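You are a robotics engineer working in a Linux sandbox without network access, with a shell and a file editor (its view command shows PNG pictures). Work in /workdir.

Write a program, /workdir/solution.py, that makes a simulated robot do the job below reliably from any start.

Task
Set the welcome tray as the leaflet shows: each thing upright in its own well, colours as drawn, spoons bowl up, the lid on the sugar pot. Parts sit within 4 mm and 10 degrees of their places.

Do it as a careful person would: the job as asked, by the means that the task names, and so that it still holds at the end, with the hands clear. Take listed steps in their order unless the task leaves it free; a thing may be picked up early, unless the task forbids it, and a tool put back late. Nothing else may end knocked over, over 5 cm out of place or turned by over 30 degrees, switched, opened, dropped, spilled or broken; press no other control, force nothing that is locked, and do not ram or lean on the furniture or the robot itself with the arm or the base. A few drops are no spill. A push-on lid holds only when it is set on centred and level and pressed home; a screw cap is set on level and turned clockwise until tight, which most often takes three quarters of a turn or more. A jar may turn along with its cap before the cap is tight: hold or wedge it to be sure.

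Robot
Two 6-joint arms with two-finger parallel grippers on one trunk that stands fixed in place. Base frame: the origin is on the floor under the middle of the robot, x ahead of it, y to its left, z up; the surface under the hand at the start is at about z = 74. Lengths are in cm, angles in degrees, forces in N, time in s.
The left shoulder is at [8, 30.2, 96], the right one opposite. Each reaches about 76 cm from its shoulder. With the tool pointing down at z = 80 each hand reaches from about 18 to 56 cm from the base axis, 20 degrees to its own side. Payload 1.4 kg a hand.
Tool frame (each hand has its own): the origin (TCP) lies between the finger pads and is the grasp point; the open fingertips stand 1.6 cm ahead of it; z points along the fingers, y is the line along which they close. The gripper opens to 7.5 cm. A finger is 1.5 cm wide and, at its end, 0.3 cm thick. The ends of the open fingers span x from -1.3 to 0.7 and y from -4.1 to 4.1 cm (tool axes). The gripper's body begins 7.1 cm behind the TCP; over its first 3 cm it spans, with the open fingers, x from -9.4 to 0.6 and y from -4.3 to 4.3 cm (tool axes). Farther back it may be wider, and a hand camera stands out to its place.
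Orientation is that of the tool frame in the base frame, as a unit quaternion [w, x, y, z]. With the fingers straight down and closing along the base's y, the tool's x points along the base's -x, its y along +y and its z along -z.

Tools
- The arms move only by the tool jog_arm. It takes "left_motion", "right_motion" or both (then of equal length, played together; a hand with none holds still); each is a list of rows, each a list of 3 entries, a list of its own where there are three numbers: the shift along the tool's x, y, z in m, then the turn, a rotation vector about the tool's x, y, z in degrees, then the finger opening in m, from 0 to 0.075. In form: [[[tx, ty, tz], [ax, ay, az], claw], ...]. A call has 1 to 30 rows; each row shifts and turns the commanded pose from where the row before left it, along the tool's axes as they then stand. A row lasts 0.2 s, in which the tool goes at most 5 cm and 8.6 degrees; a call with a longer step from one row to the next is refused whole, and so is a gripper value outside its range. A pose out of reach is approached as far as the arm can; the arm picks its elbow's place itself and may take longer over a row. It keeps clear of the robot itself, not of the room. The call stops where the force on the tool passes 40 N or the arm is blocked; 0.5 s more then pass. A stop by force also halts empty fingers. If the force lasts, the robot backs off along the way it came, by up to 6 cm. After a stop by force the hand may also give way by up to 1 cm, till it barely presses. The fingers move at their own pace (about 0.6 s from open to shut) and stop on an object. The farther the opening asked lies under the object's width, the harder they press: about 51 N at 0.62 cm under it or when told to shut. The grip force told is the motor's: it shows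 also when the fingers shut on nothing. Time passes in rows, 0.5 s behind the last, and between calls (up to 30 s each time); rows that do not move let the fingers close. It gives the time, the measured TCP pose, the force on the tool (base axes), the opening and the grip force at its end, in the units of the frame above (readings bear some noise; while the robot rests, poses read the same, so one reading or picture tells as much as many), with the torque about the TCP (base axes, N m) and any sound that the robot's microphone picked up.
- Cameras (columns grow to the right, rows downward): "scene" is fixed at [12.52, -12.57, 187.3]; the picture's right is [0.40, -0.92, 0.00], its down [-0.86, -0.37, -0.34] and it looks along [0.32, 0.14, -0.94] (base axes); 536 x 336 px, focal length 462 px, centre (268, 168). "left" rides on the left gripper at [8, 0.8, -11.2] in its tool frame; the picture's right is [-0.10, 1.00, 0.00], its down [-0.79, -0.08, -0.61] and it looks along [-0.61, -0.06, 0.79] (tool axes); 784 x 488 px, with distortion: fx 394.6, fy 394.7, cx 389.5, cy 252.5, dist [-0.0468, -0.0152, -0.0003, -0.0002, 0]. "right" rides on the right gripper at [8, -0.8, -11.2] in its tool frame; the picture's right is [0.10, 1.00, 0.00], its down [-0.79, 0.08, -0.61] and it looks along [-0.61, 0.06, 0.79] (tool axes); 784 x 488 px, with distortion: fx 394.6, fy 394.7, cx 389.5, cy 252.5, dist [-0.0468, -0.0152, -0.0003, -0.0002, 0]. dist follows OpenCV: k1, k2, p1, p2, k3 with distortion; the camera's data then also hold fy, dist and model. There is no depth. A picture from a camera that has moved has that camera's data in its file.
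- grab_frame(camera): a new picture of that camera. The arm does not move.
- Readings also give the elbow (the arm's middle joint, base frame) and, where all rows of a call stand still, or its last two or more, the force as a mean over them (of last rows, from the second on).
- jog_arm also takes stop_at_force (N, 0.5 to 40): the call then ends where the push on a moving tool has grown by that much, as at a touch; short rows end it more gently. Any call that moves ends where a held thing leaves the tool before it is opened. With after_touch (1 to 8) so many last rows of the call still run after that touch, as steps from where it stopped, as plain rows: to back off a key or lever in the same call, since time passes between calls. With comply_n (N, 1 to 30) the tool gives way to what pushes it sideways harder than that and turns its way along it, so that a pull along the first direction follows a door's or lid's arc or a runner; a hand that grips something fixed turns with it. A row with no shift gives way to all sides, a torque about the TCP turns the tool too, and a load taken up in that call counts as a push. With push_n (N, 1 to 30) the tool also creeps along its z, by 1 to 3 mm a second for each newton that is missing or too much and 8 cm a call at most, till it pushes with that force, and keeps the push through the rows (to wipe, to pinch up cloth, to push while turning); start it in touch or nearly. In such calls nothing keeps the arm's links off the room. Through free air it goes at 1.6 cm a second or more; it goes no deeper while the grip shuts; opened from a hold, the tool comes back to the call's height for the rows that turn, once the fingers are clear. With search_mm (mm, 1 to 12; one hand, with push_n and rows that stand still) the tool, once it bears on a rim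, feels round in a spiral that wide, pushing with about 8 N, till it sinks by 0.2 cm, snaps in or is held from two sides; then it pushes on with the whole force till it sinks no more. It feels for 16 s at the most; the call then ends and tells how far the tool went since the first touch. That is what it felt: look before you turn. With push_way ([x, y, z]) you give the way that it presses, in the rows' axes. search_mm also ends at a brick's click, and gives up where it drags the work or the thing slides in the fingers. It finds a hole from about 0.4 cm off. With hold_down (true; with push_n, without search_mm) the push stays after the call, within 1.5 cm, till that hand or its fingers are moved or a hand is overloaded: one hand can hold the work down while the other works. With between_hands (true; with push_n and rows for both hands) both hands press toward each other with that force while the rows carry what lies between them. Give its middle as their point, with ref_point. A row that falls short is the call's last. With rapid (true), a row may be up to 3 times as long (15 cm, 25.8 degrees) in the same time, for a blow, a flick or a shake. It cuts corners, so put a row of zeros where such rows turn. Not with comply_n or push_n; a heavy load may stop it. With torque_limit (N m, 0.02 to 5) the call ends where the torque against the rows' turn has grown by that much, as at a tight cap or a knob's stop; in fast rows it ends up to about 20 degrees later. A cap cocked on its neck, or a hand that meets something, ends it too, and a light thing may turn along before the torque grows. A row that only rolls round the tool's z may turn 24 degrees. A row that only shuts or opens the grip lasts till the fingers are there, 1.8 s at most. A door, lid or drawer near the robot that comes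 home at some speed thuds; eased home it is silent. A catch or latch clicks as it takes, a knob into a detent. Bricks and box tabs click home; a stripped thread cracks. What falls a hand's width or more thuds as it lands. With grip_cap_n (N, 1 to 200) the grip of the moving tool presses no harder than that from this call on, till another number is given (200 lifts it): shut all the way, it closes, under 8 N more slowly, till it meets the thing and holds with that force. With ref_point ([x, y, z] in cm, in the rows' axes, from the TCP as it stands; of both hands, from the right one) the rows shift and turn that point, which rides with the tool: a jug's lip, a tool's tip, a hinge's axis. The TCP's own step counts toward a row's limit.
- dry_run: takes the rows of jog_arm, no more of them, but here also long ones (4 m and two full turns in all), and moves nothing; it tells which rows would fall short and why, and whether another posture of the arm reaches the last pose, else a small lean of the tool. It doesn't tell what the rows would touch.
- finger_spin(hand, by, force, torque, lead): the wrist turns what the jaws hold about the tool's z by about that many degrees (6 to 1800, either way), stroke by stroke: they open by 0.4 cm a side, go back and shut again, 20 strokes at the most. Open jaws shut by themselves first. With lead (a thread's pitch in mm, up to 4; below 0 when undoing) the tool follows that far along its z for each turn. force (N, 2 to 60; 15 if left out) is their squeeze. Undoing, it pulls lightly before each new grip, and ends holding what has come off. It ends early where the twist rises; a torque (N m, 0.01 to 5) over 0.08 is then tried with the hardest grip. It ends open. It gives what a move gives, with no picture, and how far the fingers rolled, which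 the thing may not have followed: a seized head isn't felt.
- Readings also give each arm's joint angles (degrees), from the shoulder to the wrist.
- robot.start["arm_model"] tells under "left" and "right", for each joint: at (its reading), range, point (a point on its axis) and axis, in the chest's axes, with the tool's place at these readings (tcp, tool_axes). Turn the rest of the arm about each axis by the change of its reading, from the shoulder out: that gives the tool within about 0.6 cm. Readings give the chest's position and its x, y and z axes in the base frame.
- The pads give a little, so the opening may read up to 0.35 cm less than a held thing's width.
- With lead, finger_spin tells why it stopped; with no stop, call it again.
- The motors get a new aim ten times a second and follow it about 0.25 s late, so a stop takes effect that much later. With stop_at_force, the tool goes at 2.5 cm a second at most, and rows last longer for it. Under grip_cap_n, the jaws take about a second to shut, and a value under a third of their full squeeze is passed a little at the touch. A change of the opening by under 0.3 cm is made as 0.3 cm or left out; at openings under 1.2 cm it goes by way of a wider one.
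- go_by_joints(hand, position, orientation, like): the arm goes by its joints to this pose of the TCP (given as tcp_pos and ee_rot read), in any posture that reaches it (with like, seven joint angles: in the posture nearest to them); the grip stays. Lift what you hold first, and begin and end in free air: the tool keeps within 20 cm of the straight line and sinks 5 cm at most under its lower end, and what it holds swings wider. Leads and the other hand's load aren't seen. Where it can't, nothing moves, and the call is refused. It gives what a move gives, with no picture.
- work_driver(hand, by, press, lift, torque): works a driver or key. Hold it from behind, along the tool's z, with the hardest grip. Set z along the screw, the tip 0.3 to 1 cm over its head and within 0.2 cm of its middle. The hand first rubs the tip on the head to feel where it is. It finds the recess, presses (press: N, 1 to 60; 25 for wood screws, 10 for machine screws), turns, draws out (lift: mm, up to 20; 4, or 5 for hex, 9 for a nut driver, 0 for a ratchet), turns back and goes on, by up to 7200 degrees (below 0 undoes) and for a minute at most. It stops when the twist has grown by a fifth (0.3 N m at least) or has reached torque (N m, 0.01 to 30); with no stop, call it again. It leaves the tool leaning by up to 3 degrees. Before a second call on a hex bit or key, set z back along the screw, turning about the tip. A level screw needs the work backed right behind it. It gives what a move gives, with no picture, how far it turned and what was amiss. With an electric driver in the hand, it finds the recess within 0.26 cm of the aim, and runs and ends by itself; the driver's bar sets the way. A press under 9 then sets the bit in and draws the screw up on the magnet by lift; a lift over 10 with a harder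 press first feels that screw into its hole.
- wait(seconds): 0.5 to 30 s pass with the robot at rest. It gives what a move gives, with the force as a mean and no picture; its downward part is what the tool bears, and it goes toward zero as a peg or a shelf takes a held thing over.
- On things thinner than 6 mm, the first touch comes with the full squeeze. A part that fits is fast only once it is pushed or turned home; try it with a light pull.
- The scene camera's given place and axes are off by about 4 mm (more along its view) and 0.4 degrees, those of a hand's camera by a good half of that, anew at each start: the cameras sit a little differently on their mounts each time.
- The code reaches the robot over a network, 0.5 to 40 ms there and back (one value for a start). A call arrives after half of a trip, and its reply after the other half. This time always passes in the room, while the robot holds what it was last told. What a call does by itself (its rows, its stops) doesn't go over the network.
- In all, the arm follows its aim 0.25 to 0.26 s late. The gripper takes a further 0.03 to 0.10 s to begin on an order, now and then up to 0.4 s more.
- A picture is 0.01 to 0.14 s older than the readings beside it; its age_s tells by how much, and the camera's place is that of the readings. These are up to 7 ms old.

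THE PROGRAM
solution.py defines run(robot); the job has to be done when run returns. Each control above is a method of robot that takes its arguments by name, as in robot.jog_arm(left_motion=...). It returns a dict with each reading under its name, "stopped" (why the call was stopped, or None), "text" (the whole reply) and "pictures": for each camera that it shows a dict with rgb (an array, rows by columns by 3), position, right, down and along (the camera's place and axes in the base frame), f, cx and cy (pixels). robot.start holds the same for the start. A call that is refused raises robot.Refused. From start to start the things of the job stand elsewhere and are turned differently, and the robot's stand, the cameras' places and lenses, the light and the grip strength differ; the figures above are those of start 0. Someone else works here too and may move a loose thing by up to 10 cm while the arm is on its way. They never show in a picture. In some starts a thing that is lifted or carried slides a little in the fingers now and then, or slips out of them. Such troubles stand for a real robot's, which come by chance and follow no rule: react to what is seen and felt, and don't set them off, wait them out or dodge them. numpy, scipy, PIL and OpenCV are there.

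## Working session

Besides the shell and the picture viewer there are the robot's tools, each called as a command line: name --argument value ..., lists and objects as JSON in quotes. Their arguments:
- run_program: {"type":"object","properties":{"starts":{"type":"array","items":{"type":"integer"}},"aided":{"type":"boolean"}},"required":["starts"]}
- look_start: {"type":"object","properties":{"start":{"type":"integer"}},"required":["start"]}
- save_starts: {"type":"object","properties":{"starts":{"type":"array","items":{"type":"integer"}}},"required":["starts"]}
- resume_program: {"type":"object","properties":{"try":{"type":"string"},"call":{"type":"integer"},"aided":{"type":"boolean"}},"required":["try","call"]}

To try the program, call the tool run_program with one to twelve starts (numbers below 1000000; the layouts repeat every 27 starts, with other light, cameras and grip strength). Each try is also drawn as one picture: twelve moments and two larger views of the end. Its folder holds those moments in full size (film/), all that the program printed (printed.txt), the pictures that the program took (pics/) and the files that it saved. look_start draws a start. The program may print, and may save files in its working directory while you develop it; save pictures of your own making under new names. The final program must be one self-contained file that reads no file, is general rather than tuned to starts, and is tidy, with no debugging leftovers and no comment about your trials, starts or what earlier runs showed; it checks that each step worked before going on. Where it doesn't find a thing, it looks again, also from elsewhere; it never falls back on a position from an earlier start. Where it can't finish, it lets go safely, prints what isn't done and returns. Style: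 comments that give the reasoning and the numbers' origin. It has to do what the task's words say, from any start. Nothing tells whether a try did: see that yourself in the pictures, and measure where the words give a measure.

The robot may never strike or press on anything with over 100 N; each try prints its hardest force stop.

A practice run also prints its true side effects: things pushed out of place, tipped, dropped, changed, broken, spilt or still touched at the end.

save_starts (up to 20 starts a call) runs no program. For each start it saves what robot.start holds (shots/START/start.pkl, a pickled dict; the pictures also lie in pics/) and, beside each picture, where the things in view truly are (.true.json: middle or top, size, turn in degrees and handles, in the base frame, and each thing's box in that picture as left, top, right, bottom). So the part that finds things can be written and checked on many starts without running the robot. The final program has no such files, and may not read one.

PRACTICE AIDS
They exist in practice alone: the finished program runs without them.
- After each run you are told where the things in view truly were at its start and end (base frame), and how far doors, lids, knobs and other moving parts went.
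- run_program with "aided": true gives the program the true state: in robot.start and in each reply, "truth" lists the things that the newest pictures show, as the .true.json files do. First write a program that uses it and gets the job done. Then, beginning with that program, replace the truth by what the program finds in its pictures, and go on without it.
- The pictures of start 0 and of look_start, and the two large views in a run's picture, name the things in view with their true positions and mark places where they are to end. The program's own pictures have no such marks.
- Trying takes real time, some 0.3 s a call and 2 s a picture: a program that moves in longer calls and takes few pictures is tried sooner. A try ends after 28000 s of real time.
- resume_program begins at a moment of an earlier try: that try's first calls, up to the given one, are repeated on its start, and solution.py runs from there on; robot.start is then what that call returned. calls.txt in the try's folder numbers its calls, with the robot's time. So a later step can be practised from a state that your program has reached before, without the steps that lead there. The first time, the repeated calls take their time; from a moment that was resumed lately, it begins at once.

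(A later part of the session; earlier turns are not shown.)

```bash
cd /workdir; cat src/60_job.py
```

```text
# ------------------------------------------------------------------------------------- the job

PRESS = 0.5             # how far the aim leads when setting down: about 2.5 N
SQUEEZE = 20.0          # N; light cartons bear it.  The spoon gets twice that, lest it swivel.


class Job:
    def __init__(self, robot):
        self.robot, self.rng = robot, np.random.default_rng(0)
        self.base = shift(-48, 12)          # the middle of where the tray may stand, till it is found
        self.arms = [Arm(robot, name, self.base) for name in ("right", "left")]
        self.things = []
        self.last_seen = None               # where a thing went missing, till it has been looked for

    # ---- what is known

    @property
    def missing(self):
        names = [sort_of(step) for step in STEPS]
        for thing in self.things:
            names.remove(thing.name)
        return names

    @property
    def undone(self):
        return [step for step in STEPS if not self.placed(step)]

    def placed(self, step):
        """The thing that fulfils a step.  A cup's well is round, so its handle needs a check of its own."""
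        return next((t for t in self.things if t.seat == step and (t.name != "cup" or angle_between(t.pose[:3, 0], -X) < 9)), None)

    def at_rest(self, *without):
        return [t for t in self.things if t not in without and all(t is not arm.load for arm in self.arms)]

    def blockers(self, *without):
        platform = (block(*PLATFORM[:2], (80, PLATFORM[2])), self.base, 0.5)
        return FIXED + [platform] + [b for thing in self.at_rest(*without) for b in thing.blockers()]

    def room(self, *without, blind=False):
        """What the hands must keep clear of.  `blind` allows for the tallest thing at any spot."""
        prisms = [prism(*PLATFORM[:2], PLATFORM[2] + 1.5, self.base), prism(*MAT, MAT_Z), prism(*TRAY, TRAY_Z),
                  prism(*RACK, RACK_Z), prism(*CLOTHS)]
        prisms += [p for thing in self.at_rest(*without) for p in thing.prisms()]
        return Obstacles(prisms + [prism(*TABLE, 87.0)] * blind)

    def lose(self, thing):
        self.things.remove(thing)
        self.last_seen = thing.centre

    # ---- travelling

    def go(self, arm, joints, room):
        path = route(arm, arm.joints, joints, room, arm.balls())
        if path is None or not arm.allows(path):
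            return False
        arm.follow(path)
        return True

    def park(self, arm):
        """Off to the arm's own side, out of the other's way and of the pictures."""
        if not arm.parked:
            for column in ([50, 27, 27, 80, 0, 0], [60, 32, 30, 70, 0, 0]):
                if self.go(arm, from_column(column) * (SIDE[arm.name], 1, 1, 1, 1, 1), self.room(blind=bool(self.missing))):
                    arm.parked = True
                    return
            raise Trouble(f"the {arm.name} arm finds no way to its side")

    def make_way(self, arm):
        self.park(self.arms[1 - self.arms.index(arm)])

    # ---- looking

    def outlooks(self, arm, points):
        """Postures high over everything, their cameras' places, and how well each shows each point."""
        column = self.rng.uniform([-85, 14, 14, 55, -40, -112], [35, 51, 36, 120, 40, 112], (6000, 6))
        joints = from_column(column * (SIDE[arm.name], 1, 1, 1, 1, 1))
        joints = joints[arm.slack(joints) > 3]
        joints = joints[self.room(blind=True).clearance(arm.pose_at(joints), hand_balls(FULLY_OPEN)[::3]) > 1.9][:1200]
        cameras = arm.pose_at(joints) @ arm.mount
        rays = points - cameras[:, None, :3, 3]
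        free = arm.lens.free_mask(arm.mount, FULLY_OPEN, margin=22)
        quality = lookup(free, arm.lens.project(rays @ cameras[:, :3, :3])).astype(float)
        # Far and flat views count for less, and those over the platform's edge for nothing.
        quality *= np.minimum(36 / np.linalg.norm(rays, axis=-1), 1) ** 2 * np.clip((62 - angle_between(rays, -Z)) / 22, 0, 1)
        crossing = apply(inv(self.base), points + rays / rays[..., 2:] * (PLATFORM[2] - points[:, 2:]))
        return joints, cameras[:, :3, 3], quality * (crossing[..., 0] > PLATFORM[0][1] + 1)

    def look_from(self, arm, joints, merit):
        """Looks from the posture of most merit that can be reached; gives its number and the view."""
        arm.opening = FULLY_OPEN
        for k in np.argsort(-merit)[:40]:
            if self.go(arm, joints[k], self.room(blind=True)):
                return k, arm.look(self.blockers())
        raise Trouble(f"the {arm.name} arm finds no way to look")

    def calibrate(self, arm):
        """Views of the whole tray from very different postures bring out the joints' errors."""
        joints, _, quality = self.outlooks(arm, grid(np.arange(-10.0, 11, 2.5), np.arange(-17.5, 18, 2.5), [TRAY_Z]))
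        shows, views = quality.mean(1), []
        apart = np.full(len(joints), 150.0)
        while arm.calibration.sightings < 4:
            if len(views) == 12:
                raise Trouble(f"the {arm.name} camera does not make out the tray")
            k, view = self.look_from(arm, joints, shows ** 2 * apart)
            apart = np.minimum(apart, np.linalg.norm((joints - joints[k]) * (1, 1, 1, 1, 1.5, 0.5), axis=1))
            views.append(view)
        return views

    def cover(self, arm, points, need, most):
        """Looks till each point has been seen as often as `need` says, which it counts down."""
        joints, eyes, quality = self.outlooks(arm, points)
        views = []
        while len(views) < most:
            gain = np.minimum(quality, need).sum(1)
            if gain.max() < 0.012 * len(points):
                break
            self.make_way(arm)
            k, view = self.look_from(arm, joints, gain / (1 + abs(joints - arm.joints).max(1) / 400))
            need -= np.minimum(quality[k], need)
            quality *= np.clip(np.linalg.norm(eyes - eyes[k], axis=1) / 12, 0, 1)[:, None]
            views.append(view)
        return views

    def watch(self, centre, radius, most):
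        """Views of a round part of the table from several sides; the nearer arm takes the first ones."""
        points = grid(*[np.arange(low, high, 2.5) for low, high in TABLE], [TRAY_Z])
        distance = np.linalg.norm(points[:, :2] - centre[:2], axis=1)
        points = points[distance < distance.min() + radius]
        need, views = np.full(len(points), 2.5), []
        for arm in sorted(self.arms, key=lambda a: np.linalg.norm(a.calibration.foot[:2, 3] - centre[:2])):
            if need.mean() > 0.6:
                views += self.cover(arm, points, need, most)
        return views

    def locate_tray(self):
        """Finds the tray in the scene camera's picture; if need be with the arms out of the way."""
        picture = self.robot.start["pictures"]["scene"]
        for _ in range(3):
            base = find_tray(picture)
            if base is not None:
                self.base = base
                for arm in self.arms:
                    arm.calibration = Calibration(base @ arm.foot_in_base)
                return
            for arm in self.arms:
                self.park(arm)
            picture = self.robot.grab_frame(camera="scene")["pictures"]["scene"]
        raise Trouble("the tray is not in sight")

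    def survey(self):
        """Calibrates both arms and finds all the things."""
        points = grid(*[np.arange(low, high, 3) for low, high in TABLE], [TRAY_Z])
        points = points[~inside(points, TRAY, -1) & (points[:, 0] < MAT[0][1] + 1)]
        views = []
        for arm in self.arms:
            self.make_way(arm)
            own = points[points[:, 1] * SIDE[arm.name] > -3]
            new = self.calibrate(arm) + self.cover(arm, own, np.full(len(own), 2.0), 9)
            arm.find_fingers(new)
            for view in new:
                arm.realign(view, self.blockers())
            views += new
        self.things = [Thing(sort_of(slot), SEATS[slot][0], slot) for slot in SLOTS]
        for thing in self.at_rest():
            self.confirm(thing, views)
        self.things += find_things(self.missing, views, self.things, self.rng)
        if self.missing:
            self.search()

    def search(self):
        """Looks for the missing things: round the spot where one went missing, then everywhere."""
        areas = [(self.last_seen, 15, 4)] * (self.last_seen is not None) + [(np.zeros(2), 100, 9)]
        views = []
        for area in areas:
            views += self.watch(*area)
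            for thing in self.at_rest():
                if not thing.seat:
                    self.confirm(thing, views)
            self.things += find_things(self.missing, views, self.things, self.rng)
            self.last_seen = None
            if not self.missing:
                return

    def confirm(self, thing, views):
        """Measures a thing anew.  True if it is there, False if it is gone, None if the views can't tell."""
        others = [b for other in self.at_rest(thing) if np.linalg.norm(other.centre - thing.centre) < 25 for b in other.blockers()]
        views = best_views([view.without(others) for view in views], thing.centre, 0.7 * thing.kind.size, 4)
        if not views:
            return None
        seen = examine(thing.name, thing.pose, views, self.blockers(thing), 0.7)
        # Glossy things mirror their surroundings, so a good outline is enough; a fair one needs the colours too.
        if seen.share + max(seen.colour, seen.colour / 4) > 0.6 and seen.share > 0.3:
            thing.pose, thing.seat = seen.pose, seen.seat
            return True
        if seen.share + seen.colour < (0.1 if thing.seat else 0.35) and seen.shown > 0.3 * thing.kind.size ** 2:
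            self.lose(thing)
            return False
        return None

    def review(self, thing, views):
        """Whether a thing is seen where the hand is going; raises Trouble if it or a neighbour is gone."""
        near = [other for other in self.at_rest(thing) if not other.seat and np.linalg.norm(other.centre - thing.centre) < 12]
        found = {other: self.confirm(other, views) for other in [thing] + near}
        for other, there in found.items():
            if there is False:
                raise Trouble(f"the {other.name} is not where it was")
        return found[thing]

    def check_load(self, arm, anew=True):
        """Looks, and measures how the thing lies between the fingers; gives whether it has slid.

        Unless it is to be measured `anew`, the last measurement stands, bar a slide.
        """
        thing, before = arm.load, arm.hold
        view = arm.look(self.blockers()).without([])
        view.free = view.lens.free_mask(arm.mount)
        tool = view.pose @ inv(arm.mount)
        blockers = self.blockers() + [(Solid(corners), tool, 0.08) for corners in finger_pieces(arm.width)]
        # The pads fix the thing across them; it may slide down between them and swivel about their axis.
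        axes, slide = np.kron(np.eye(2), tool[:3, :3]), np.r_[0.3 * way_up(tool), 0, 0, 0]
        doubt = axes @ spread(0.05, (1.0, 3, 1.0)) @ axes.T + np.outer(slide, slide)

        def fit(hold, doubt):
            carry = lever(apply(tool @ hold, thing.kind.middle) - apply(tool, PAD))
            pose, _, share = fit_outline(thing.kind, tool @ hold, carry @ doubt @ carry.T, [view], blockers, 0.5)
            return share, inv(tool) @ pose

        thing.share, hold = fit(arm.taken, doubt) if anew else fit(arm.hold, doubt / 50)
        if thing.share < 0.8:
            x, z, swivel = grid(np.arange(-1.5, 1.6, 0.5), np.arange(-1.5, 1.6, 0.5), np.arange(-42, 43, 7)).T
            holds = shift(PAD[0] + x, 0, PAD[2] + z) @ turn(Y, swivel) @ shift(*-PAD) @ arm.taken
            likeliest = holds[np.argsort(-support(thing.kind, tool @ holds, [view], 200)[0])[:4]]
            share, slid = max((fit(start, doubt + axes @ spread((0.3, 0, 0.3), (0, 5, 0)) @ axes.T) for start in [arm.hold, *likeliest]),
                              key=lambda result: result[0])
            if share > max(thing.share + 0.15, 0.5):
                thing.share, hold, arm.taken = share, slid, slid
        if thing.share > 0.3:
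            arm.hold = hold
        thing.pose = tool @ arm.hold
        change = between(before, arm.hold)
        return np.linalg.norm(change[:3]) > 0.6 or np.linalg.norm(change[3:]) > 5

    # ---- handling

    def plans(self, step, tried):
        """Plans for a step, the cheapest first; after them plans that clear a neighbour out of the way."""
        goal = SEATS[step][0].copy()
        if step == "lid":
            goal[:2, 3] = (goal[:2, 3] + self.placed("pot").pose[:2, 3]) / 2
        things = [t for t in self.things if t.name == sort_of(step) and not (t.seat in STEPS and t.seat != step)]
        in_the_well = [t for t in self.at_rest(self.placed("pot")) if np.linalg.norm(t.centre[:2] - goal[:2, 3]) < 3 and t.seat in (None, step)]
        if any(t in things for t in in_the_well):
            things = [t for t in things if t in in_the_well]
        elif in_the_well:
            yield self.clearing(in_the_well[0], in_the_well[0], tried)
        yield from sorted((Plan(t, [goal], step, self.arms, self.room(t), tried) for t in things), key=lambda plan: plan.cost)
        for thing in things:
            near = sorted((t for t in self.at_rest(thing) if t.kind.stands and np.linalg.norm(t.centre - thing.centre) < 14),
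                          key=lambda t: np.linalg.norm(t.centre - thing.centre) + 6 * bool(t.seat))[:5]
            for group in [[other] for other in near] + [near]:
                if np.isfinite(Plan(thing, [goal], step, self.arms, self.room(thing, *group), tried).cost):
                    yield from (self.clearing(other, thing, tried) for other in group)

    def clearing(self, other, thing, tried):
        """A plan that stands another thing well away from one that it hinders."""
        spots = [pose for pose in resting_places(other, self.room()) if pose[2, 2] > 0.9 and np.linalg.norm(pose[:3, 3] - thing.centre) > 13]
        return Plan(other, spots[:40], None, self.arms, self.room(other), tried)

    def first_move(self, plan):
        """The rows of the plan's best first move whose ends the arm is really allowed to reach, if any."""
        for _ in range(25):
            if not np.isfinite(plan.cost):
                break
            take, leave = plan.first_move()
            arm = self.arms[take["arm"]]
            self.make_way(arm)
            for row in (take, leave):
                over = arm.raised(row["joints"], 6)
                path = route(arm, arm.joints, over, plan.room, hand_balls(plan.grips["span"][take["grip"]] + TAKE))
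                if path is None or not arm.allows(np.vstack([path, np.linspace(over, row["joints"], 4)])):
                    plan.forbid(row)
                    break
            else:
                return take, leave
        return None

    def widest(self, tool, thing, least):
        """An opening for the fingers round a thing: up to 1 cm more than the least, where there is room."""
        openings = np.minimum(least + np.array([0, 0.35, 0.7, 1.0]), FULLY_OPEN)
        gaps = self.room(thing).clearance(np.array([tool] * 4), hand_balls(openings))
        return openings[gaps >= np.minimum((openings - least) / 2 + 0.4, gaps[0])].max()

    def approach(self, arm, thing, pose, grip):
        """Brings the open hand over a thing, measuring it on the way; gives the tool's pose for the grip."""
        tool, before = pose @ grip["tool"], thing.pose
        arm.opening = self.widest(tool, thing, grip["span"] + TAKE)
        clear = headroom(tool, thing, 0.9)
        # The first look is from above the tallest thing, in case one has been moved here.
        views = []
        for height in (max(MAT_Z + 9 - tool[2, 3], clear) + 3, clear):
            if not self.go(arm, arm.raised(arm.solve(tool), height), self.room()):
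                raise Trouble(f"no way to the {thing.name}")
            views.append(arm.look(self.blockers()))
            # The card is seen edge-on from here; its slot tells more than the picture.
            if thing.name == "card" and thing.seat:
                continue
            seen = self.review(thing, views)
            tool = thing.pose @ inv(before) @ pose @ grip["tool"]
            gap = self.room(thing).clearance(tool[None], hand_balls(grip["span"] + TAKE))[0]
            if arm.slack(arm.solve(tool)) < 0 or gap < 0.02 or np.linalg.norm(between(before, thing.pose)[3:]) > 15:
                raise Trouble(f"the {thing.name} needs another grip")
            if not (seen or thing.seat or thing.doubted or height > clear):
                thing.doubted = True
                self.confirm(thing, self.watch(thing.centre, 6, 3))
                raise Trouble(f"the {thing.name} had to be looked at from elsewhere")
        return tool

    def pick(self, arm, thing, tool, grip):
        """Grips a thing and lifts it off."""
        up, clear = way_up(tool), headroom(tool, thing, 0.6)
        arm.opening = self.widest(tool, thing, grip["span"] + TAKE)
        for height in (clear, min(clear - 0.3, 0.8), 0):
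            arm.glide(shift(*height * up) @ tool)
        if np.linalg.norm(between(tool, arm.tool)[:3]) > 0.12:
            arm.glide(tool)
        if np.linalg.norm(between(tool, arm.tool)[:3]) > 0.4:
            self.lose(thing)
            raise Trouble(f"the fingers met something at the {thing.name}")
        arm.shut(SQUEEZE * (2 if thing.name == "spoon" else 1))
        # The pads give by up to 0.35 cm.
        if not grip["width"] - 0.6 < arm.width < grip["width"] + 0.35:
            self.lose(thing)
            raise Trouble(f"the fingers shut at {arm.width:.1f} cm on the {thing.name}")
        # The fingers have centred the thing and squared it with their pads.
        planned = inv(grip["tool"])
        arm.taken = arm.hold = nudge(planned, between(planned, inv(arm.tool) @ tool @ planned) * (1, 0, 1, 0, 1, 0))
        arm.load, arm.gripped, thing.seat, thing.doubted = thing, grip["width"], None, False
        arm.glide(shift(z=3) @ arm.tool)
        self.check_load(arm)

    def set_down(self, arm, target, depth):
        """Lowers the held thing to a pose that lies `depth` below a rim.

        True if it got there, False if it doesn't go in, None if it has slid in the fingers.
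        """
        def off():
            return (arm.tool @ arm.hold)[:3, 3] - target[:3, 3]

        def bring(height, touching=False):
            arm.glide(shift(*aside + height * Z) @ target @ inv(arm.hold), 0.6, touching)

        def sink():
            """Goes down till the thing stalls, most gently at the rim and the floor; true if at the floor."""
            for _ in range(8):
                height = off()[2]
                bring(height - PRESS * (1 if min(height, abs(height - depth)) < 0.5 else 2), touching=True)
                if off()[2] > height - 0.15:
                    break
            return off()[2] < (depth / 2 if depth else 0.9)

        # One camera is least sure along its line of sight, so later attempts vary that way.
        sight = unit(((arm.tool @ arm.mount)[:3, 3] - target[:3, 3]) * (1, 1, 0))
        for attempt, along in enumerate((0, 0, 0.15, -0.15, 0.3, -0.3)):
            aside = along * sight
            if self.check_load(arm):
                return None
            bring(depth + 1)
            if depth:
                bring(depth + 0.5)
                if self.check_load(arm, anew=False):
                    return None
                bring(depth + 0.25)
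            bring(depth - PRESS)
            if not depth or off()[2] < depth - 0.3:
                if sink():
                    return True
            if depth:
                arm.stir(0.15 + 0.03 * attempt)
                if sink():
                    return True
            bring(depth + 2.2, touching=True)
        return False

    def release(self, arm, least):
        """Opens the fingers and takes them up off the thing."""
        thing = arm.load
        thing.pose = arm.tool @ arm.hold
        arm.relax()
        arm.open(self.widest(arm.tool, thing, least))
        arm.load = None
        tool = arm.tool
        clear = headroom(tool, thing, 1.5)
        arm.glide(shift(*min(clear, 3) * way_up(tool)) @ tool)
        arm.rise(max(clear - 3, 0) + 2)

    def deliver(self, arm, plan, opening):
        """Sets the held thing down at the best place that takes it."""
        thing, failed = arm.load, set()
        for _ in range(10):
            try:
                targets = [t for t in plan.targets(arm, opening, self.room()) if t[2] not in failed]
                for target, joints, place in targets[:30]:
                    seat = plan.seats.get(place)
                    depth = SEATS[seat][1] if seat else 0
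                    if self.go(arm, arm.raised(joints, depth + 2), self.room()):
                        break
                else:
                    failed.update(t[2] for t in targets[:30])
                    continue
                arrived = self.set_down(arm, target, depth)
            except Trouble as trouble:
                if not arm.gripped:
                    raise
                print(trouble)
                arm.rise(3)
                arrived = False
            if arrived:
                thing.seat = seat
                self.release(arm, opening)
                self.confirm(thing, [arm.look(self.blockers())])
                return
            if arrived is False:
                print(f"the {thing.name} does not go down there")
                failed.add(place)
        raise Trouble(f"no way to set the {thing.name} down")

    def recover(self):
        """Brings the hands up and empty; what they still hold is first lowered till it rests on something."""
        for arm in self.arms:
            if arm.parked:
                continue
            try:
                for _ in range(30 if arm.load and arm.gripped else 0):
                    height = arm.tool[2, 3]
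                    arm.glide(shift(z=-1) @ arm.tool, touching=True)
                    if arm.tool[2, 3] > height - 0.3:
                        break
            except Trouble as trouble:
                print(trouble)
            if arm.load:
                arm.load.pose = arm.tool @ arm.hold
                self.lose(arm.load)
                arm.load = None
            if arm.opening == 0:
                arm.open(arm.width + 1.2)
            arm.rise(max(90 - arm.tool[2, 3], 0.5))

    def advance(self, step, tried):
        """Makes one move toward a step; False if there is none to be made."""
        for plan in self.plans(step, tried):
            rows = self.first_move(plan)
            if rows:
                arm, grip = self.arms[rows[0]["arm"]], plan.grips[rows[0]["grip"]]
                try:
                    tool = self.approach(arm, plan.thing, plan.poses[rows[0]["pose"]], grip)
                finally:
                    tried.append(rows[0])
                tried.append(rows[1])
                self.pick(arm, plan.thing, tool, grip)
                self.deliver(arm, plan, grip["span"] + RELEASE)
                return True
        return False

    def fulfil(self, step):
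        """Works on a step till it is done, for twelve moves at most."""
        tried, searches = [], 0
        for _ in range(12):
            try:
                if self.last_seen is not None:
                    self.search()
                if self.placed(step):
                    return
                if not self.advance(step, tried):
                    print(f"{step}: nothing found that can be moved there")
                    if searches == 2:
                        return
                    searches += 1
                    # What seems out of reach may be mismeasured or mistaken.
                    for thing in [t for t in self.things if t.name == sort_of(step) and not t.seat]:
                        self.lose(thing)
                    self.search()
            except Trouble as trouble:
                print(f"{step}: {trouble}")
                self.recover()

    def work(self):
        self.locate_tray()
        self.survey()
        for _ in range(3):
            for step in STEPS:
                if step != "lid" or self.placed("pot"):
                    self.fulfil(step)
            views = self.watch(np.zeros(2), 17, 4)
            for thing in self.at_rest():
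                self.confirm(thing, views)
            if not self.undone:
                return


def headroom(tool, thing, gap):
    """How far the tool has to rise for its fingertips to clear a thing's top by a gap."""
    return apply(thing.pose, thing.kind.hull.corners)[:, 2].max() + gap - apply(tool, FINGER[0, 0] * Z)[2]


def run(robot):
    job = Job(robot)
    for part in (job.work, job.recover, *(functools.partial(job.park, arm) for arm in job.arms)):
        try:
            part()
        except (Trouble, robot.Refused) as trouble:
            print(trouble)
    print("Not done: " + ", ".join(job.undone) if job.undone else "The tray is set.")
```

```bash
cd /workdir; cat src/50_arm.py; cat src/25_kinds.py
```

```text
# ------------------------------------------------------------------------------------- an arm

class Calibration:
    """Kalman filter for how an arm's true pose differs from what its motors read."""

    # Standard deviations beforehand, sized to the errors of some millimetres and 2 to 6 degrees.
    OFFSET, SAG, PLAY, FOOT, MOUNT, DRIFT = (slice(*s) for s in ((0, 6), (6, 12), (12, 18), (18, 24), (24, 30), (30, 36)))
    SIGMA = np.r_[1.2, 0.8, 0.8, 2.0, 2.0, 2.5,         # zero of each joint
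                  0.01, 0.1, 0.1, 0.25, 0.25, 0.1,      # sag, in degrees per N m of the arm's weight
                  [0.07] * 6,                           # backlash
                  0.8, 0.8, 0.4, 0.5, 0.6, 0.6,         # the arm's foot against the tray
                  [0.25] * 3, [0.25] * 3,               # the camera on the hand
                  [0.04] * 3, [0.07] * 3]               # the rest, which changes with the posture

    def __init__(self, foot):
        self.nominal_foot = foot
        self.state = np.zeros(len(self.SIGMA))
        self.doubt = np.diag(self.SIGMA ** 2)
        self.sightings = 0

    @property
    def foot(self):
        return nudge(self.nominal_foot, self.state[self.FOOT])

    @property
    def mount_error(self):
        return nudge(np.eye(4), self.state[self.MOUNT])

    @staticmethod
    def axes(frames):
        return np.stack([f[..., :3, k] for f, k in zip(frames, (2, 1, 1, 1, 2, 0))], -2)

    def weight_torques(self, frames):
        """Of the links' rough masses (kg) on each joint, in N m."""
        joints = np.stack([f[..., :3, 3] for f in frames[:6]], -2)
        hand = frames[5][..., :3, 3] + 6 * frames[5][..., :3, 0]
        loads = (((joints[..., 1, :] + joints[..., 2, :]) / 2, 1.5, 2), ((joints[..., 2, :] + joints[..., 3, :]) / 2, 1.0, 3),
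                 (joints[..., 4, :], 0.5, 4), (hand, 1.0, 6))
        moment = sum(np.cross(at[..., None, :] - joints, -0.0981 * mass * Z) * (np.arange(6) < borne_by)[:, None]
                     for at, mass, borne_by in loads)
        return (moment * self.axes(frames)).sum(-1)

    def joint_error(self, q, play=0.0):
        s = self.state
        return s[self.OFFSET] + s[self.SAG] * self.weight_torques(forward(q)) + s[self.PLAY] * play

    def predict(self, q, play, mount):
        """The camera's pose at the joint readings q, and its derivative by the state."""
        frames = [self.foot @ f for f in forward(q + self.joint_error(q, play))]
        tool = frames[6]
        camera = nudge(tool @ self.mount_error @ mount, self.state[self.DRIFT])
        eye = camera[:3, 3]
        joints = np.array([np.r_[np.cross(axis, eye - f[:3, 3]) * np.radians(1), axis]
                           for f, axis in zip(frames, self.axes(frames))]).T
        return camera, np.hstack([joints, joints * self.weight_torques(frames), joints * play, lever(eye - self.foot[:3, 3]),
                                  lever(eye - tool[:3, 3]) @ np.kron(np.eye(2), tool[:3, :3]), np.eye(6)])

    def moved(self, by):
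        """What was learnt about the drift fades over some 30 degrees of joint travel."""
        keep = np.ones(len(self.state))
        keep[self.DRIFT] = np.exp(-np.linalg.norm(by) / 30)
        self.state *= keep
        self.doubt = self.doubt * np.outer(keep, keep) + np.diag(self.SIGMA ** 2 * (1 - keep ** 2))

    def learn(self, slope, step, information):
        """Takes in a fit that moved the camera by `step` from the prediction."""
        # No picture is trusted beyond 0.2 mm and 0.04 degrees; the first ones less, as the
        # derivatives are still taken some degrees away from the truth.
        floor = spread(0.02, 0.04) * (100 if self.sightings < 2 else 1)
        before = slope @ self.doubt @ slope.T
        pull = (information + inv(before)) @ step
        gain = self.doubt @ slope.T @ inv(np.eye(6) + information @ (before + floor))
        self.state = self.state + gain @ pull
        self.doubt = self.doubt - gain @ information @ slope @ self.doubt
        self.doubt = (self.doubt + self.doubt.T) / 2
        self.sightings += 1


# Friction leaves each joint about so many degrees short of its aim.
LAG = np.array([0.1, 0.32, 0.16, 0.2, 0.2, 0.13])


class Arm:
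    """One arm.  `joints`, `tool` and all targets are true values; only `read` and `aim` are the motors'."""

    def __init__(self, robot, name, base):
        self.robot, self.name = robot, name
        self.foot_in_base = shift(6, 30 * SIDE[name], 96)
        self.calibration = Calibration(base @ self.foot_in_base)
        self.play = np.zeros(6)
        self.reply = robot.start
        self.read = self.aim = self.to_joints(self.reading())
        self.dragged = self.aim             # where friction alone would leave the joints
        self.bias = np.zeros(6)             # how far from there they read when nothing is in the way
        self.width = self.opening = min(robot.start[name + "_width"], FULLY_OPEN)
        picture = robot.start["pictures"][name]
        self.lens = Lens(picture)
        self.given_mount = inv(self.reading()) @ camera_pose(picture)
        self.mount = self.given_mount       # the camera's true pose on the fingers' frame
        self.mat_rgb = None
        self.load = None                    # the thing in the hand
        self.taken = self.hold = None       # its pose in the tool's frame when it was gripped, and now
        self.gripped = 0.0                  # the opening at which it is held; 0 once it has slipped out
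        self.parked = False

    def reading(self):
        w, x, y, z = self.reply[self.name + "_ee_rot"]
        m = shift(*self.reply[self.name + "_tcp_pos"])
        m[:3, :3] = Rotation.from_quat([x, y, z, w]).as_matrix()
        return m

    def to_joints(self, tool_in_base):
        return inverse(inv(self.foot_in_base) @ tool_in_base)

    def note(self, read):
        """Takes a new joint reading.  Backlash changes sides within 0.3 degrees of travel."""
        if np.isfinite(read).all():
            self.play = np.clip(self.play + (read - self.read) / 0.3, -1, 1)
            self.calibration.moved(read - self.read)
            self.read = read

    @property
    def flange(self):
        """From the end of the kinematic chain to the fingers' frame."""
        return self.calibration.mount_error @ self.given_mount @ inv(self.mount)

    @property
    def tool(self):
        return self.calibration.predict(self.read, self.play, self.given_mount)[0] @ inv(self.mount)

    @property
    def joints(self):
        return self.read + self.calibration.joint_error(self.read, self.play)

    def pose_at(self, q):
        return self.calibration.foot @ forward(q)[6] @ self.flange

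    def solve(self, tools):
        return inverse(inv(self.calibration.foot) @ tools @ inv(self.flange))

    def slack(self, q):
        """Degrees to the nearest joint stop; -inf beyond reach."""
        read = q - self.calibration.state[Calibration.OFFSET]
        return np.nan_to_num(np.minimum(read - JOINT_LOW, JOINT_HIGH - read).min(-1), nan=-np.inf)

    def within_reach(self, column):
        """Joint angles for column coordinates; the wrist is drawn in and tilted where it has to be."""
        column = np.array(column)
        column[..., 1] = np.minimum(column[..., 1], np.sqrt(np.maximum((REACH - 0.4) ** 2 - column[..., 2] ** 2, 0)))
        q = from_column(column)
        offset = self.calibration.state[Calibration.OFFSET]
        q[..., 3] = np.clip(q[..., 3], JOINT_LOW[3] + offset[3] + 1, JOINT_HIGH[3] + offset[3] - 1)
        return q

    def raised(self, q, by):
        return self.within_reach(to_column(q) + (0, 0, by, 0, 0, 0))

    def for_motors(self, q):
        return q - self.calibration.joint_error(q, self.play)

    def rows(self, aims):
        tools = forward(np.vstack([self.aim, aims]))[6]
        steps = inv(tools[:-1]) @ tools[1:]
        spins = Rotation.from_matrix(steps[:, :3, :3]).as_rotvec(degrees=True)
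        return {self.name + "_motion": [[(s[:3, 3] / 100).tolist(), r.tolist(), self.opening / 100]
                                        for s, r in zip(steps, spins)]}

    def send(self, aims, **options):
        """Plays motor aims, one a row; raises Trouble if the arm was stopped or has lost its load."""
        self.parked = False
        for k in range(0, len(aims), 30):
            part = aims[k:k + 30]
            self.reply = self.robot.jog_arm(**self.rows(part), **options)
            self.width = self.reply[self.name + "_width"]
            self.note(self.to_joints(self.reading()))
            for self.aim in part:
                self.dragged = np.clip(self.dragged, self.aim - LAG, self.aim + LAG)
            stopped = self.reply["stopped"] or ""
            if stopped:
                self.aim = self.dragged = self.read
            if self.gripped and ("left the tool" in stopped or self.width < min(0.3, self.gripped - 0.5)):
                self.gripped = 0.0
                raise Trouble(f"the {self.load.name} slipped out of the fingers")
            if stopped:
                raise Trouble(f"the {self.name} arm {stopped}")

    def paced(self, aims, pace):
        """Rows along a dense path of motor aims, of `pace` cm or 7.5 degrees at most.

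        They start gently and end more gently still, so that the soft arm comes to rest without swinging.
        """
        aims = np.vstack([self.aim, aims])
        tools = forward(aims)[6]
        steps = inv(tools[:-1]) @ tools[1:]
        spin = np.degrees(Rotation.from_matrix(steps[:, :3, :3]).magnitude())
        time = np.r_[0, np.cumsum(np.maximum(np.linalg.norm(steps[:, :3, 3], axis=1) / pace, spin / 7.5) + 1e-6)]
        for count in itertools.count(2):
            k = np.arange(count)
            ticks = np.cumsum(np.minimum(np.minimum((k + 1) / 2.5, ((count - k) / 3.5) ** 1.5), 1))
            if ticks[-1] >= time[-1]:
                ticks = np.r_[ticks / ticks[-1], 1] * time[-1]
                return np.stack([np.interp(ticks, time, column) for column in aims.T], 1)

    def follow(self, path, pace=4.0):
        """Travels along a dense path of joint angles."""
        self.send(self.paced(self.for_motors(path), pace))
        # Sag explains a centimetre; beyond that the controller has held the arm back.
        if np.linalg.norm(forward(self.aim)[6][:3, 3] - forward(self.read)[6][:3, 3]) > 2:
            self.aim = self.dragged = self.read
            raise Trouble(f"the {self.name} arm fell short")
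        self.bias = self.dragged - self.read

    def rise(self, by):
        self.follow(np.linspace(self.joints, self.raised(self.joints, by), 8), 2.0)

    def travel_to(self, poses):
        """By how much the motors have to turn for the tool to go from where it is to these poses."""
        path = self.solve(np.array([self.tool, *poses]))
        if self.slack(path[1:]).min() < -4 or not np.isfinite(path).all():
            raise Trouble(f"the {self.name} arm does not reach there")
        return self.for_motors(path[1:]) - self.for_motors(path[0])

    def glide(self, target, pace=1.2, touching=False):
        """Moves the tool straight to a pose near by, leading each joint by its lag.

        Against something in the way it presses with about 0.5 N for each millimetre left to go.
        """
        if not touching:
            self.bias = self.dragged - self.read
        here = self.tool
        step = between(here, target)
        path = self.read + self.bias + self.travel_to([nudge(here, t * step) for t in np.linspace(0, 1, 7)[1:]])
        way = np.clip((path[-1] - self.dragged) / 0.12, -1, 1)
        self.send(self.paced(path + LAG * way + (self.aim - self.dragged) * (1 - abs(way)), pace))

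    def stir(self, radius):
        """Circles about the present aim, so that a thing pressed on a rim finds the opening."""
        angles = np.radians(np.arange(0, 481, 40))
        radii = radius * np.minimum(np.minimum(angles, angles[::-1]) / 1.2, 1)
        self.send(self.aim + self.travel_to(shift(radii * np.cos(angles), radii * np.sin(angles)) @ self.tool))

    def relax(self):
        """Takes off whatever push the arm exerts; friction keeps it where it is."""
        self.send(self.paced([self.read + self.bias], 1.0))

    def open(self, opening):
        self.opening, self.gripped = float(min(opening, FULLY_OPEN)), 0.0
        self.send([self.aim] * 2)

    def shut(self, force):
        self.opening = 0.0
        self.send([self.aim] * 4, grip_cap_n=force)

    def allows(self, path):
        """Whether the controller, which keeps the arm off the robot itself, would follow this path."""
        aims = self.paced(self.for_motors(path), 2.5)
        aims = aims[np.unique(np.linspace(0, len(aims) - 1, 30).round().astype(int))]
        try:
            return "fall short" not in self.robot.dry_run(**self.rows(aims))["text"]
        except self.robot.Refused:
            return False

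    def balls(self):
        """Balls that cover the hand and what it holds."""
        balls = hand_balls(max(self.width, self.opening))
        if self.load:
            points = apply(self.hold, self.load.kind.bumpers)
            balls = np.vstack([balls, np.c_[points, np.zeros(len(points))]])
        return balls

    def look(self, blockers):
        """Takes a picture, finds the camera's true pose from it and improves the calibration."""
        picture = self.robot.grab_frame(camera=self.name)["pictures"][self.name]
        self.note(self.to_joints(camera_pose(picture) @ inv(self.given_mount)))
        view = View(picture, None, self.mount, self.width)
        view.read, view.play = self.read, self.play
        if self.load:
            blockers = blockers + [(solid, self.tool @ self.hold, 0.4) for solid in self.load.kind.solids]
        cal = self.calibration
        guess, slope = cal.predict(self.read, self.play, self.given_mount)
        doubt = slope @ cal.doubt @ slope.T
        unsure = np.sqrt(np.trace(doubt[3:, 3:]))
        for tries, wider in ((60 if unsure > 2 else 8 if unsure > 0.6 else 1, 1), (12, 6)):
            information, count, share = align(view, guess, wider * doubt, blockers, tries)
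            # While the arm is uncalibrated, only a wide view of the wells rules out a false fit.
            if share > 0.5 and count > (120 if unsure > 2 else 20 * wider ** 0.5):
                cal.learn(slope, between(guess, view.pose), information)
                break
        view.pose = cal.predict(self.read, self.play, self.given_mount)[0]
        self.mat_rgb = view.classify(self.mat_rgb)
        return view

    def realign(self, view, blockers):
        """Sets the pose of an earlier view anew, with all that has been learnt since."""
        cal = copy.deepcopy(self.calibration)
        cal.moved(np.inf)
        guess, slope = cal.predict(view.read, view.play, self.given_mount)
        if align(view, guess, slope @ cal.doubt @ slope.T, blockers)[2] < 0.5:
            view.pose = guess
        self.mat_rgb = view.classify(self.mat_rgb)

    def find_fingers(self, views):
        """Fits the camera's place on the hand to the open fingers, which alone stay sharp in the views' mean."""
        mean = copy.copy(views[0])
        mean.rgb = np.mean([view.rgb for view in views], 0, dtype=np.float32)
        mean.free, mean.pose = self.lens.free_mask(), self.given_mount.copy()
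        parts = []
        for side in (1, -1):
            corners = (FINGER_OUTLINE + self.width / 2 * Y) * (1, side, 1)
            for a, b, count in zip(corners, corners[1:], (14, 8, 3, 2, 10, 16)):
                parts += [(a + (b - a) * (k + 0.5) / count, side * unit(b - a)) for k in range(count)]
        points, along = np.array(parts).transpose(1, 0, 2)
        outward = unit(np.cross(along, points - mean.eye))
        outward *= np.sign(outward[25, 2])          # point 25 is on a fingertip's end
        for span in narrowing(14) + [2.5] * 2:
            found, across, weight = mean.edges(points, along, outward, span, lambda c, *_: -c.sum(-1) / 1.7)
            miss, slope = mean.linearise(points, mean.eye, found, across)
            slope, w, firm = slope[:, :3], robust(miss, weight, span), np.eye(3) / 0.25 ** 2
            pull = slope.T * w @ miss + firm @ (self.given_mount[:3, 3] - mean.eye)
            mean.pose[:3, 3] += np.linalg.solve(slope.T * w @ slope + firm, pull)
        self.mount = mean.pose


def route(arm, start, end, room, balls, margin=1.5):
    """A dense path of joint angles between two postures that keeps clear of the room, or None.

    The lowest path is preferred, since a thing that slips out of the fingers then falls least.
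    """
    a, b = to_column(start), to_column(end)
    ends = arm.pose_at(np.array([start, end]))
    clear = np.minimum(room.clearance(ends, balls), margin) - 0.1
    for rise, pull_in in ((0, 0), (2, 0), (4, 0), (6, 0), (8, 0), (11, 0), (8, 6), (12, 6), (15, 10), (18, 14)):
        top = max(a[2], b[2]) + rise
        first, last = a.copy(), b.copy()
        first[2] = last[2] = top
        t = np.linspace(0, 1, 36)[:, None]
        across = first + (last - first) * t - pull_in * np.sin(np.pi * t) * (0, 1, 0, 0, 0, 0)
        up, down = (np.linspace(*pair, 2 + int(abs(pair[0][2] - pair[1][2]))) for pair in ((a, first), (last, b)))
        path = arm.within_reach(np.vstack([up, across, down]))
        path[0], path[-1] = start, end
        if arm.slack(path[2:-2]).min() < min(0, *arm.slack(path[[0, -1]])) or not np.isfinite(path).all():
            continue
        # Near its ends a path may be as tight as they are.
        poses = arm.pose_at(path)
        aside = np.linalg.norm(poses[:, None, :2, 3] - ends[:, :2, 3], axis=-1) + abs(path[:, None, 5] - path[[0, -1], 5]) / 10
        if (room.clearance(poses, balls) >= np.minimum((clear + 0.5 * np.maximum(aside - 0.3, 0)).min(1), margin)).all():
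            return path
    return None


# --------------------------------------------------------------------------- the sorts of things

class Kind:
    """The shape and colours of one sort of thing.  Its origin is under its middle, x is its front."""

    def __init__(self, solids, marks=(), rests=(), symmetry=0, rims=()):
        """`marks` are (colour, test of points) pairs, `rests` the ways to lie beside standing upright.

        `symmetry` is how often it looks the same in a full turn about its z; 0 stands for round.
        `rims` are the radii of circles that show on its top.
        """
        self.solids, self.rests, self.symmetry = solids, [np.eye(4), *rests], symmetry
        self.hull = Solid(np.vstack([s.corners for s in solids]))
        self.height = self.hull.corners[:, 2].max()
        self.middle = np.array([0, 0, self.height / 2])
        self.stands = np.ptp(self.hull.corners[:, 0]) > 1          # a flatter thing falls over
        self.size = np.linalg.norm(self.hull.corners - self.middle, axis=1).max()
        self.outlined = solids + [lathe([(r, self.height + 0.03), (r, self.height + 0.04)], solids[0].colour) for r in rims]

        # Points on the surface, from a sequence that spreads any number of the first ones evenly.
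        faces = np.vstack([s.corners[s.hull.simplices] for s in solids])
        owner = np.concatenate([np.full(len(s.hull.simplices), k) for k, s in enumerate(solids)])
        normals = np.vstack([s.hull.equations[:, :3] for s in solids])
        order = np.lexsort((np.arctan2(normals[:, 1], normals[:, 0]).round(2), normals[:, 2].round(1), owner))
        faces, owner, normals = faces[order], owner[order], normals[order]
        sides = faces[:, 1:] - faces[:, :1]
        area = np.cumsum(np.linalg.norm(np.cross(sides[:, 0], sides[:, 1]), axis=1)) / 2
        draws = (0.5 + np.arange(SKIN)[:, None] * np.array([0.618034, 0.414214, 0.732051])) % 1
        k, uv = np.searchsorted(area, draws[:, 0] * area[-1]), draws[:, 1:]
        uv = np.where(uv.sum(1, keepdims=True) > 1, 1 - uv, uv)
        self.points = faces[k, 0] + (uv[..., None] * sides[k]).sum(1)
        self.areas = normals[k] * area[-1] / SKIN
        self.colours = np.array([COLOURS.index(s.colour) for s in solids])[owner[k]]
        for colour, test in marks:
            self.colours[test(*self.points.T)] = COLOURS.index(colour)
        self.bare = np.ones((len(SIGHTS), SKIN), bool)        # from which sides no other solid hides a point
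        for (j, solid), (row, sight) in itertools.product(enumerate(solids * (len(solids) > 1)), zip(self.bare, SIGHTS)):
            row[owner[k] != j] &= ~solid.hides(np.eye(4), 100 * sight, self.points[owner[k] != j], 0.01)
        corners = self.hull.corners[self.hull.hull.vertices]
        self.bumpers = np.vstack([corners[::1 if len(corners) < 30 else 2], self.points[:120]])


SKIN = 1200
SIGHTS = np.array([turn(Z, 137.5 * k)[:3, :3] @ (np.sqrt(1 - z * z), 0, z) for k, z in enumerate(np.linspace(-1, 1, 200))])
ON_FACE, ON_SIDE, ON_HEAD = turn(Y, 90), turn(X, 90), turn(X, 180)


def carton(depth, width, height, colour, dot_z, dot_radius):
    """The white dot on both faces tells the top from the bottom."""
    dot = ("white", lambda x, y, z: np.hypot(y, z - dot_z) < dot_radius)
    return Kind([block((-depth / 2, depth / 2), (-width / 2, width / 2), (0, height), colour)], [dot],
                [ON_FACE, ON_SIDE, ON_HEAD], 2)


def jar(colour):
    return Kind([lathe([(1.8, 0), (1.97, 0.2), (1.97, 3.3), (1.8, 3.5)], colour + " jam"),
                 lathe([(2.0, 3.5), (2.0, 4.3), (1.9, 4.4)], colour)], rests=[ON_FACE, ON_HEAD])


def capsule(colour):
    return Kind([lathe([(1.25, 0), (1.42, 0.17), (1.55, 2.88)], colour), lathe([(1.8, 2.88), (1.8, 3.0)], colour)],
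                rests=[turn(Y, 84), ON_HEAD])


def oval(half_x, half_y, low, high, colour):
    a, b = np.radians(grid(np.arange(0, 360, 30), np.arange(-90, 91, 22.5))).T
    return Solid(np.c_[half_x * np.cos(b) * np.cos(a), half_y * np.cos(b) * np.sin(a),
                       (low + high + (high - low) * np.sin(b)) / 2], colour)


def slab(corners, thickness, colour):
    """A plate with these (x, z) corners."""
    return Solid([(x, side * thickness / 2, z) for x, z in corners for side in (1, -1)], colour)


HANDLE = Kind([slab(corners, 0.55, "white") for corners in (
    [(2.85, 4.3), (2.85, 4.85), (4.4, 4.85), (4.4, 4.3)], [(4.4, 1.8), (4.4, 4.85), (4.95, 4.3), (4.95, 2.35)],
    [(2.85, 1.8), (2.85, 2.35), (4.4, 2.35), (4.4, 1.8)])])
KINDS = {
    **{colour + " tea": carton(2.2, 4.6, 6.4, colour, 4.95, 0.85) for colour in ("blue", "green", "yellow")},
    "shortbread": carton(1.6, 3.0, 7.6, "red", 6.35, 0.58),
    "milk": Kind([lathe([(1.9, 0), (2.1, 0.25), (2.1, 5.9), (1.8, 6.9), (1.3, 7.6)], "white"),
                  lathe([(1.42, 8.05), (1.42, 9.1), (1.35, 9.2)], "sky")], rests=[ON_FACE]),
    "card": Kind([block((-0.1, 0.1), (-4.5, 4.5), (0, 10.5), "paper")], rests=[ON_FACE], symmetry=1),
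    **{colour + " jam": jar(colour) for colour in ("red", "orange", "purple")},
    "pot": Kind([lathe([(2.4, 0), (2.6, 0.2), (2.6, 3.9), (2.5, 4.0)], "celadon")],
                [("sugar", lambda x, y, z: (z > 3.9) & (np.hypot(x, y) < 2.2))], [ON_FACE], rims=(2.2,)),
    "lid": Kind([lathe([(2.05, 0), (2.05, 0.7)], "celadon"), lathe([(2.6, 0.7), (2.6, 1.0), (0.7, 1.45)], "celadon"),
                 lathe([(0.65, 1.45), (0.65, 2.55), (0.5, 2.7)], "celadon")], rests=[turn(Y, 140)]),
    "spoon": Kind([block((-0.1, 0.1), (-0.4, 0.4), (0, 7.6), "steel"), oval(0.25, 1.1, 7.3, 10.7, "steel")],
                  rests=[ON_FACE], symmetry=1),
    **{colour + " capsule": capsule(colour) for colour in ("gold", "teal")},
    "cup": Kind([lathe([(2.65, 0), (2.85, 0.25), (2.85, 5.7), (2.8, 5.8)], "white"), *HANDLE.solids],
                rests=[turn(X, 90) @ turn(Z, a) for a in (-35, 90, 215)] + [ON_HEAD], symmetry=1, rims=(2.62,)),
}
```

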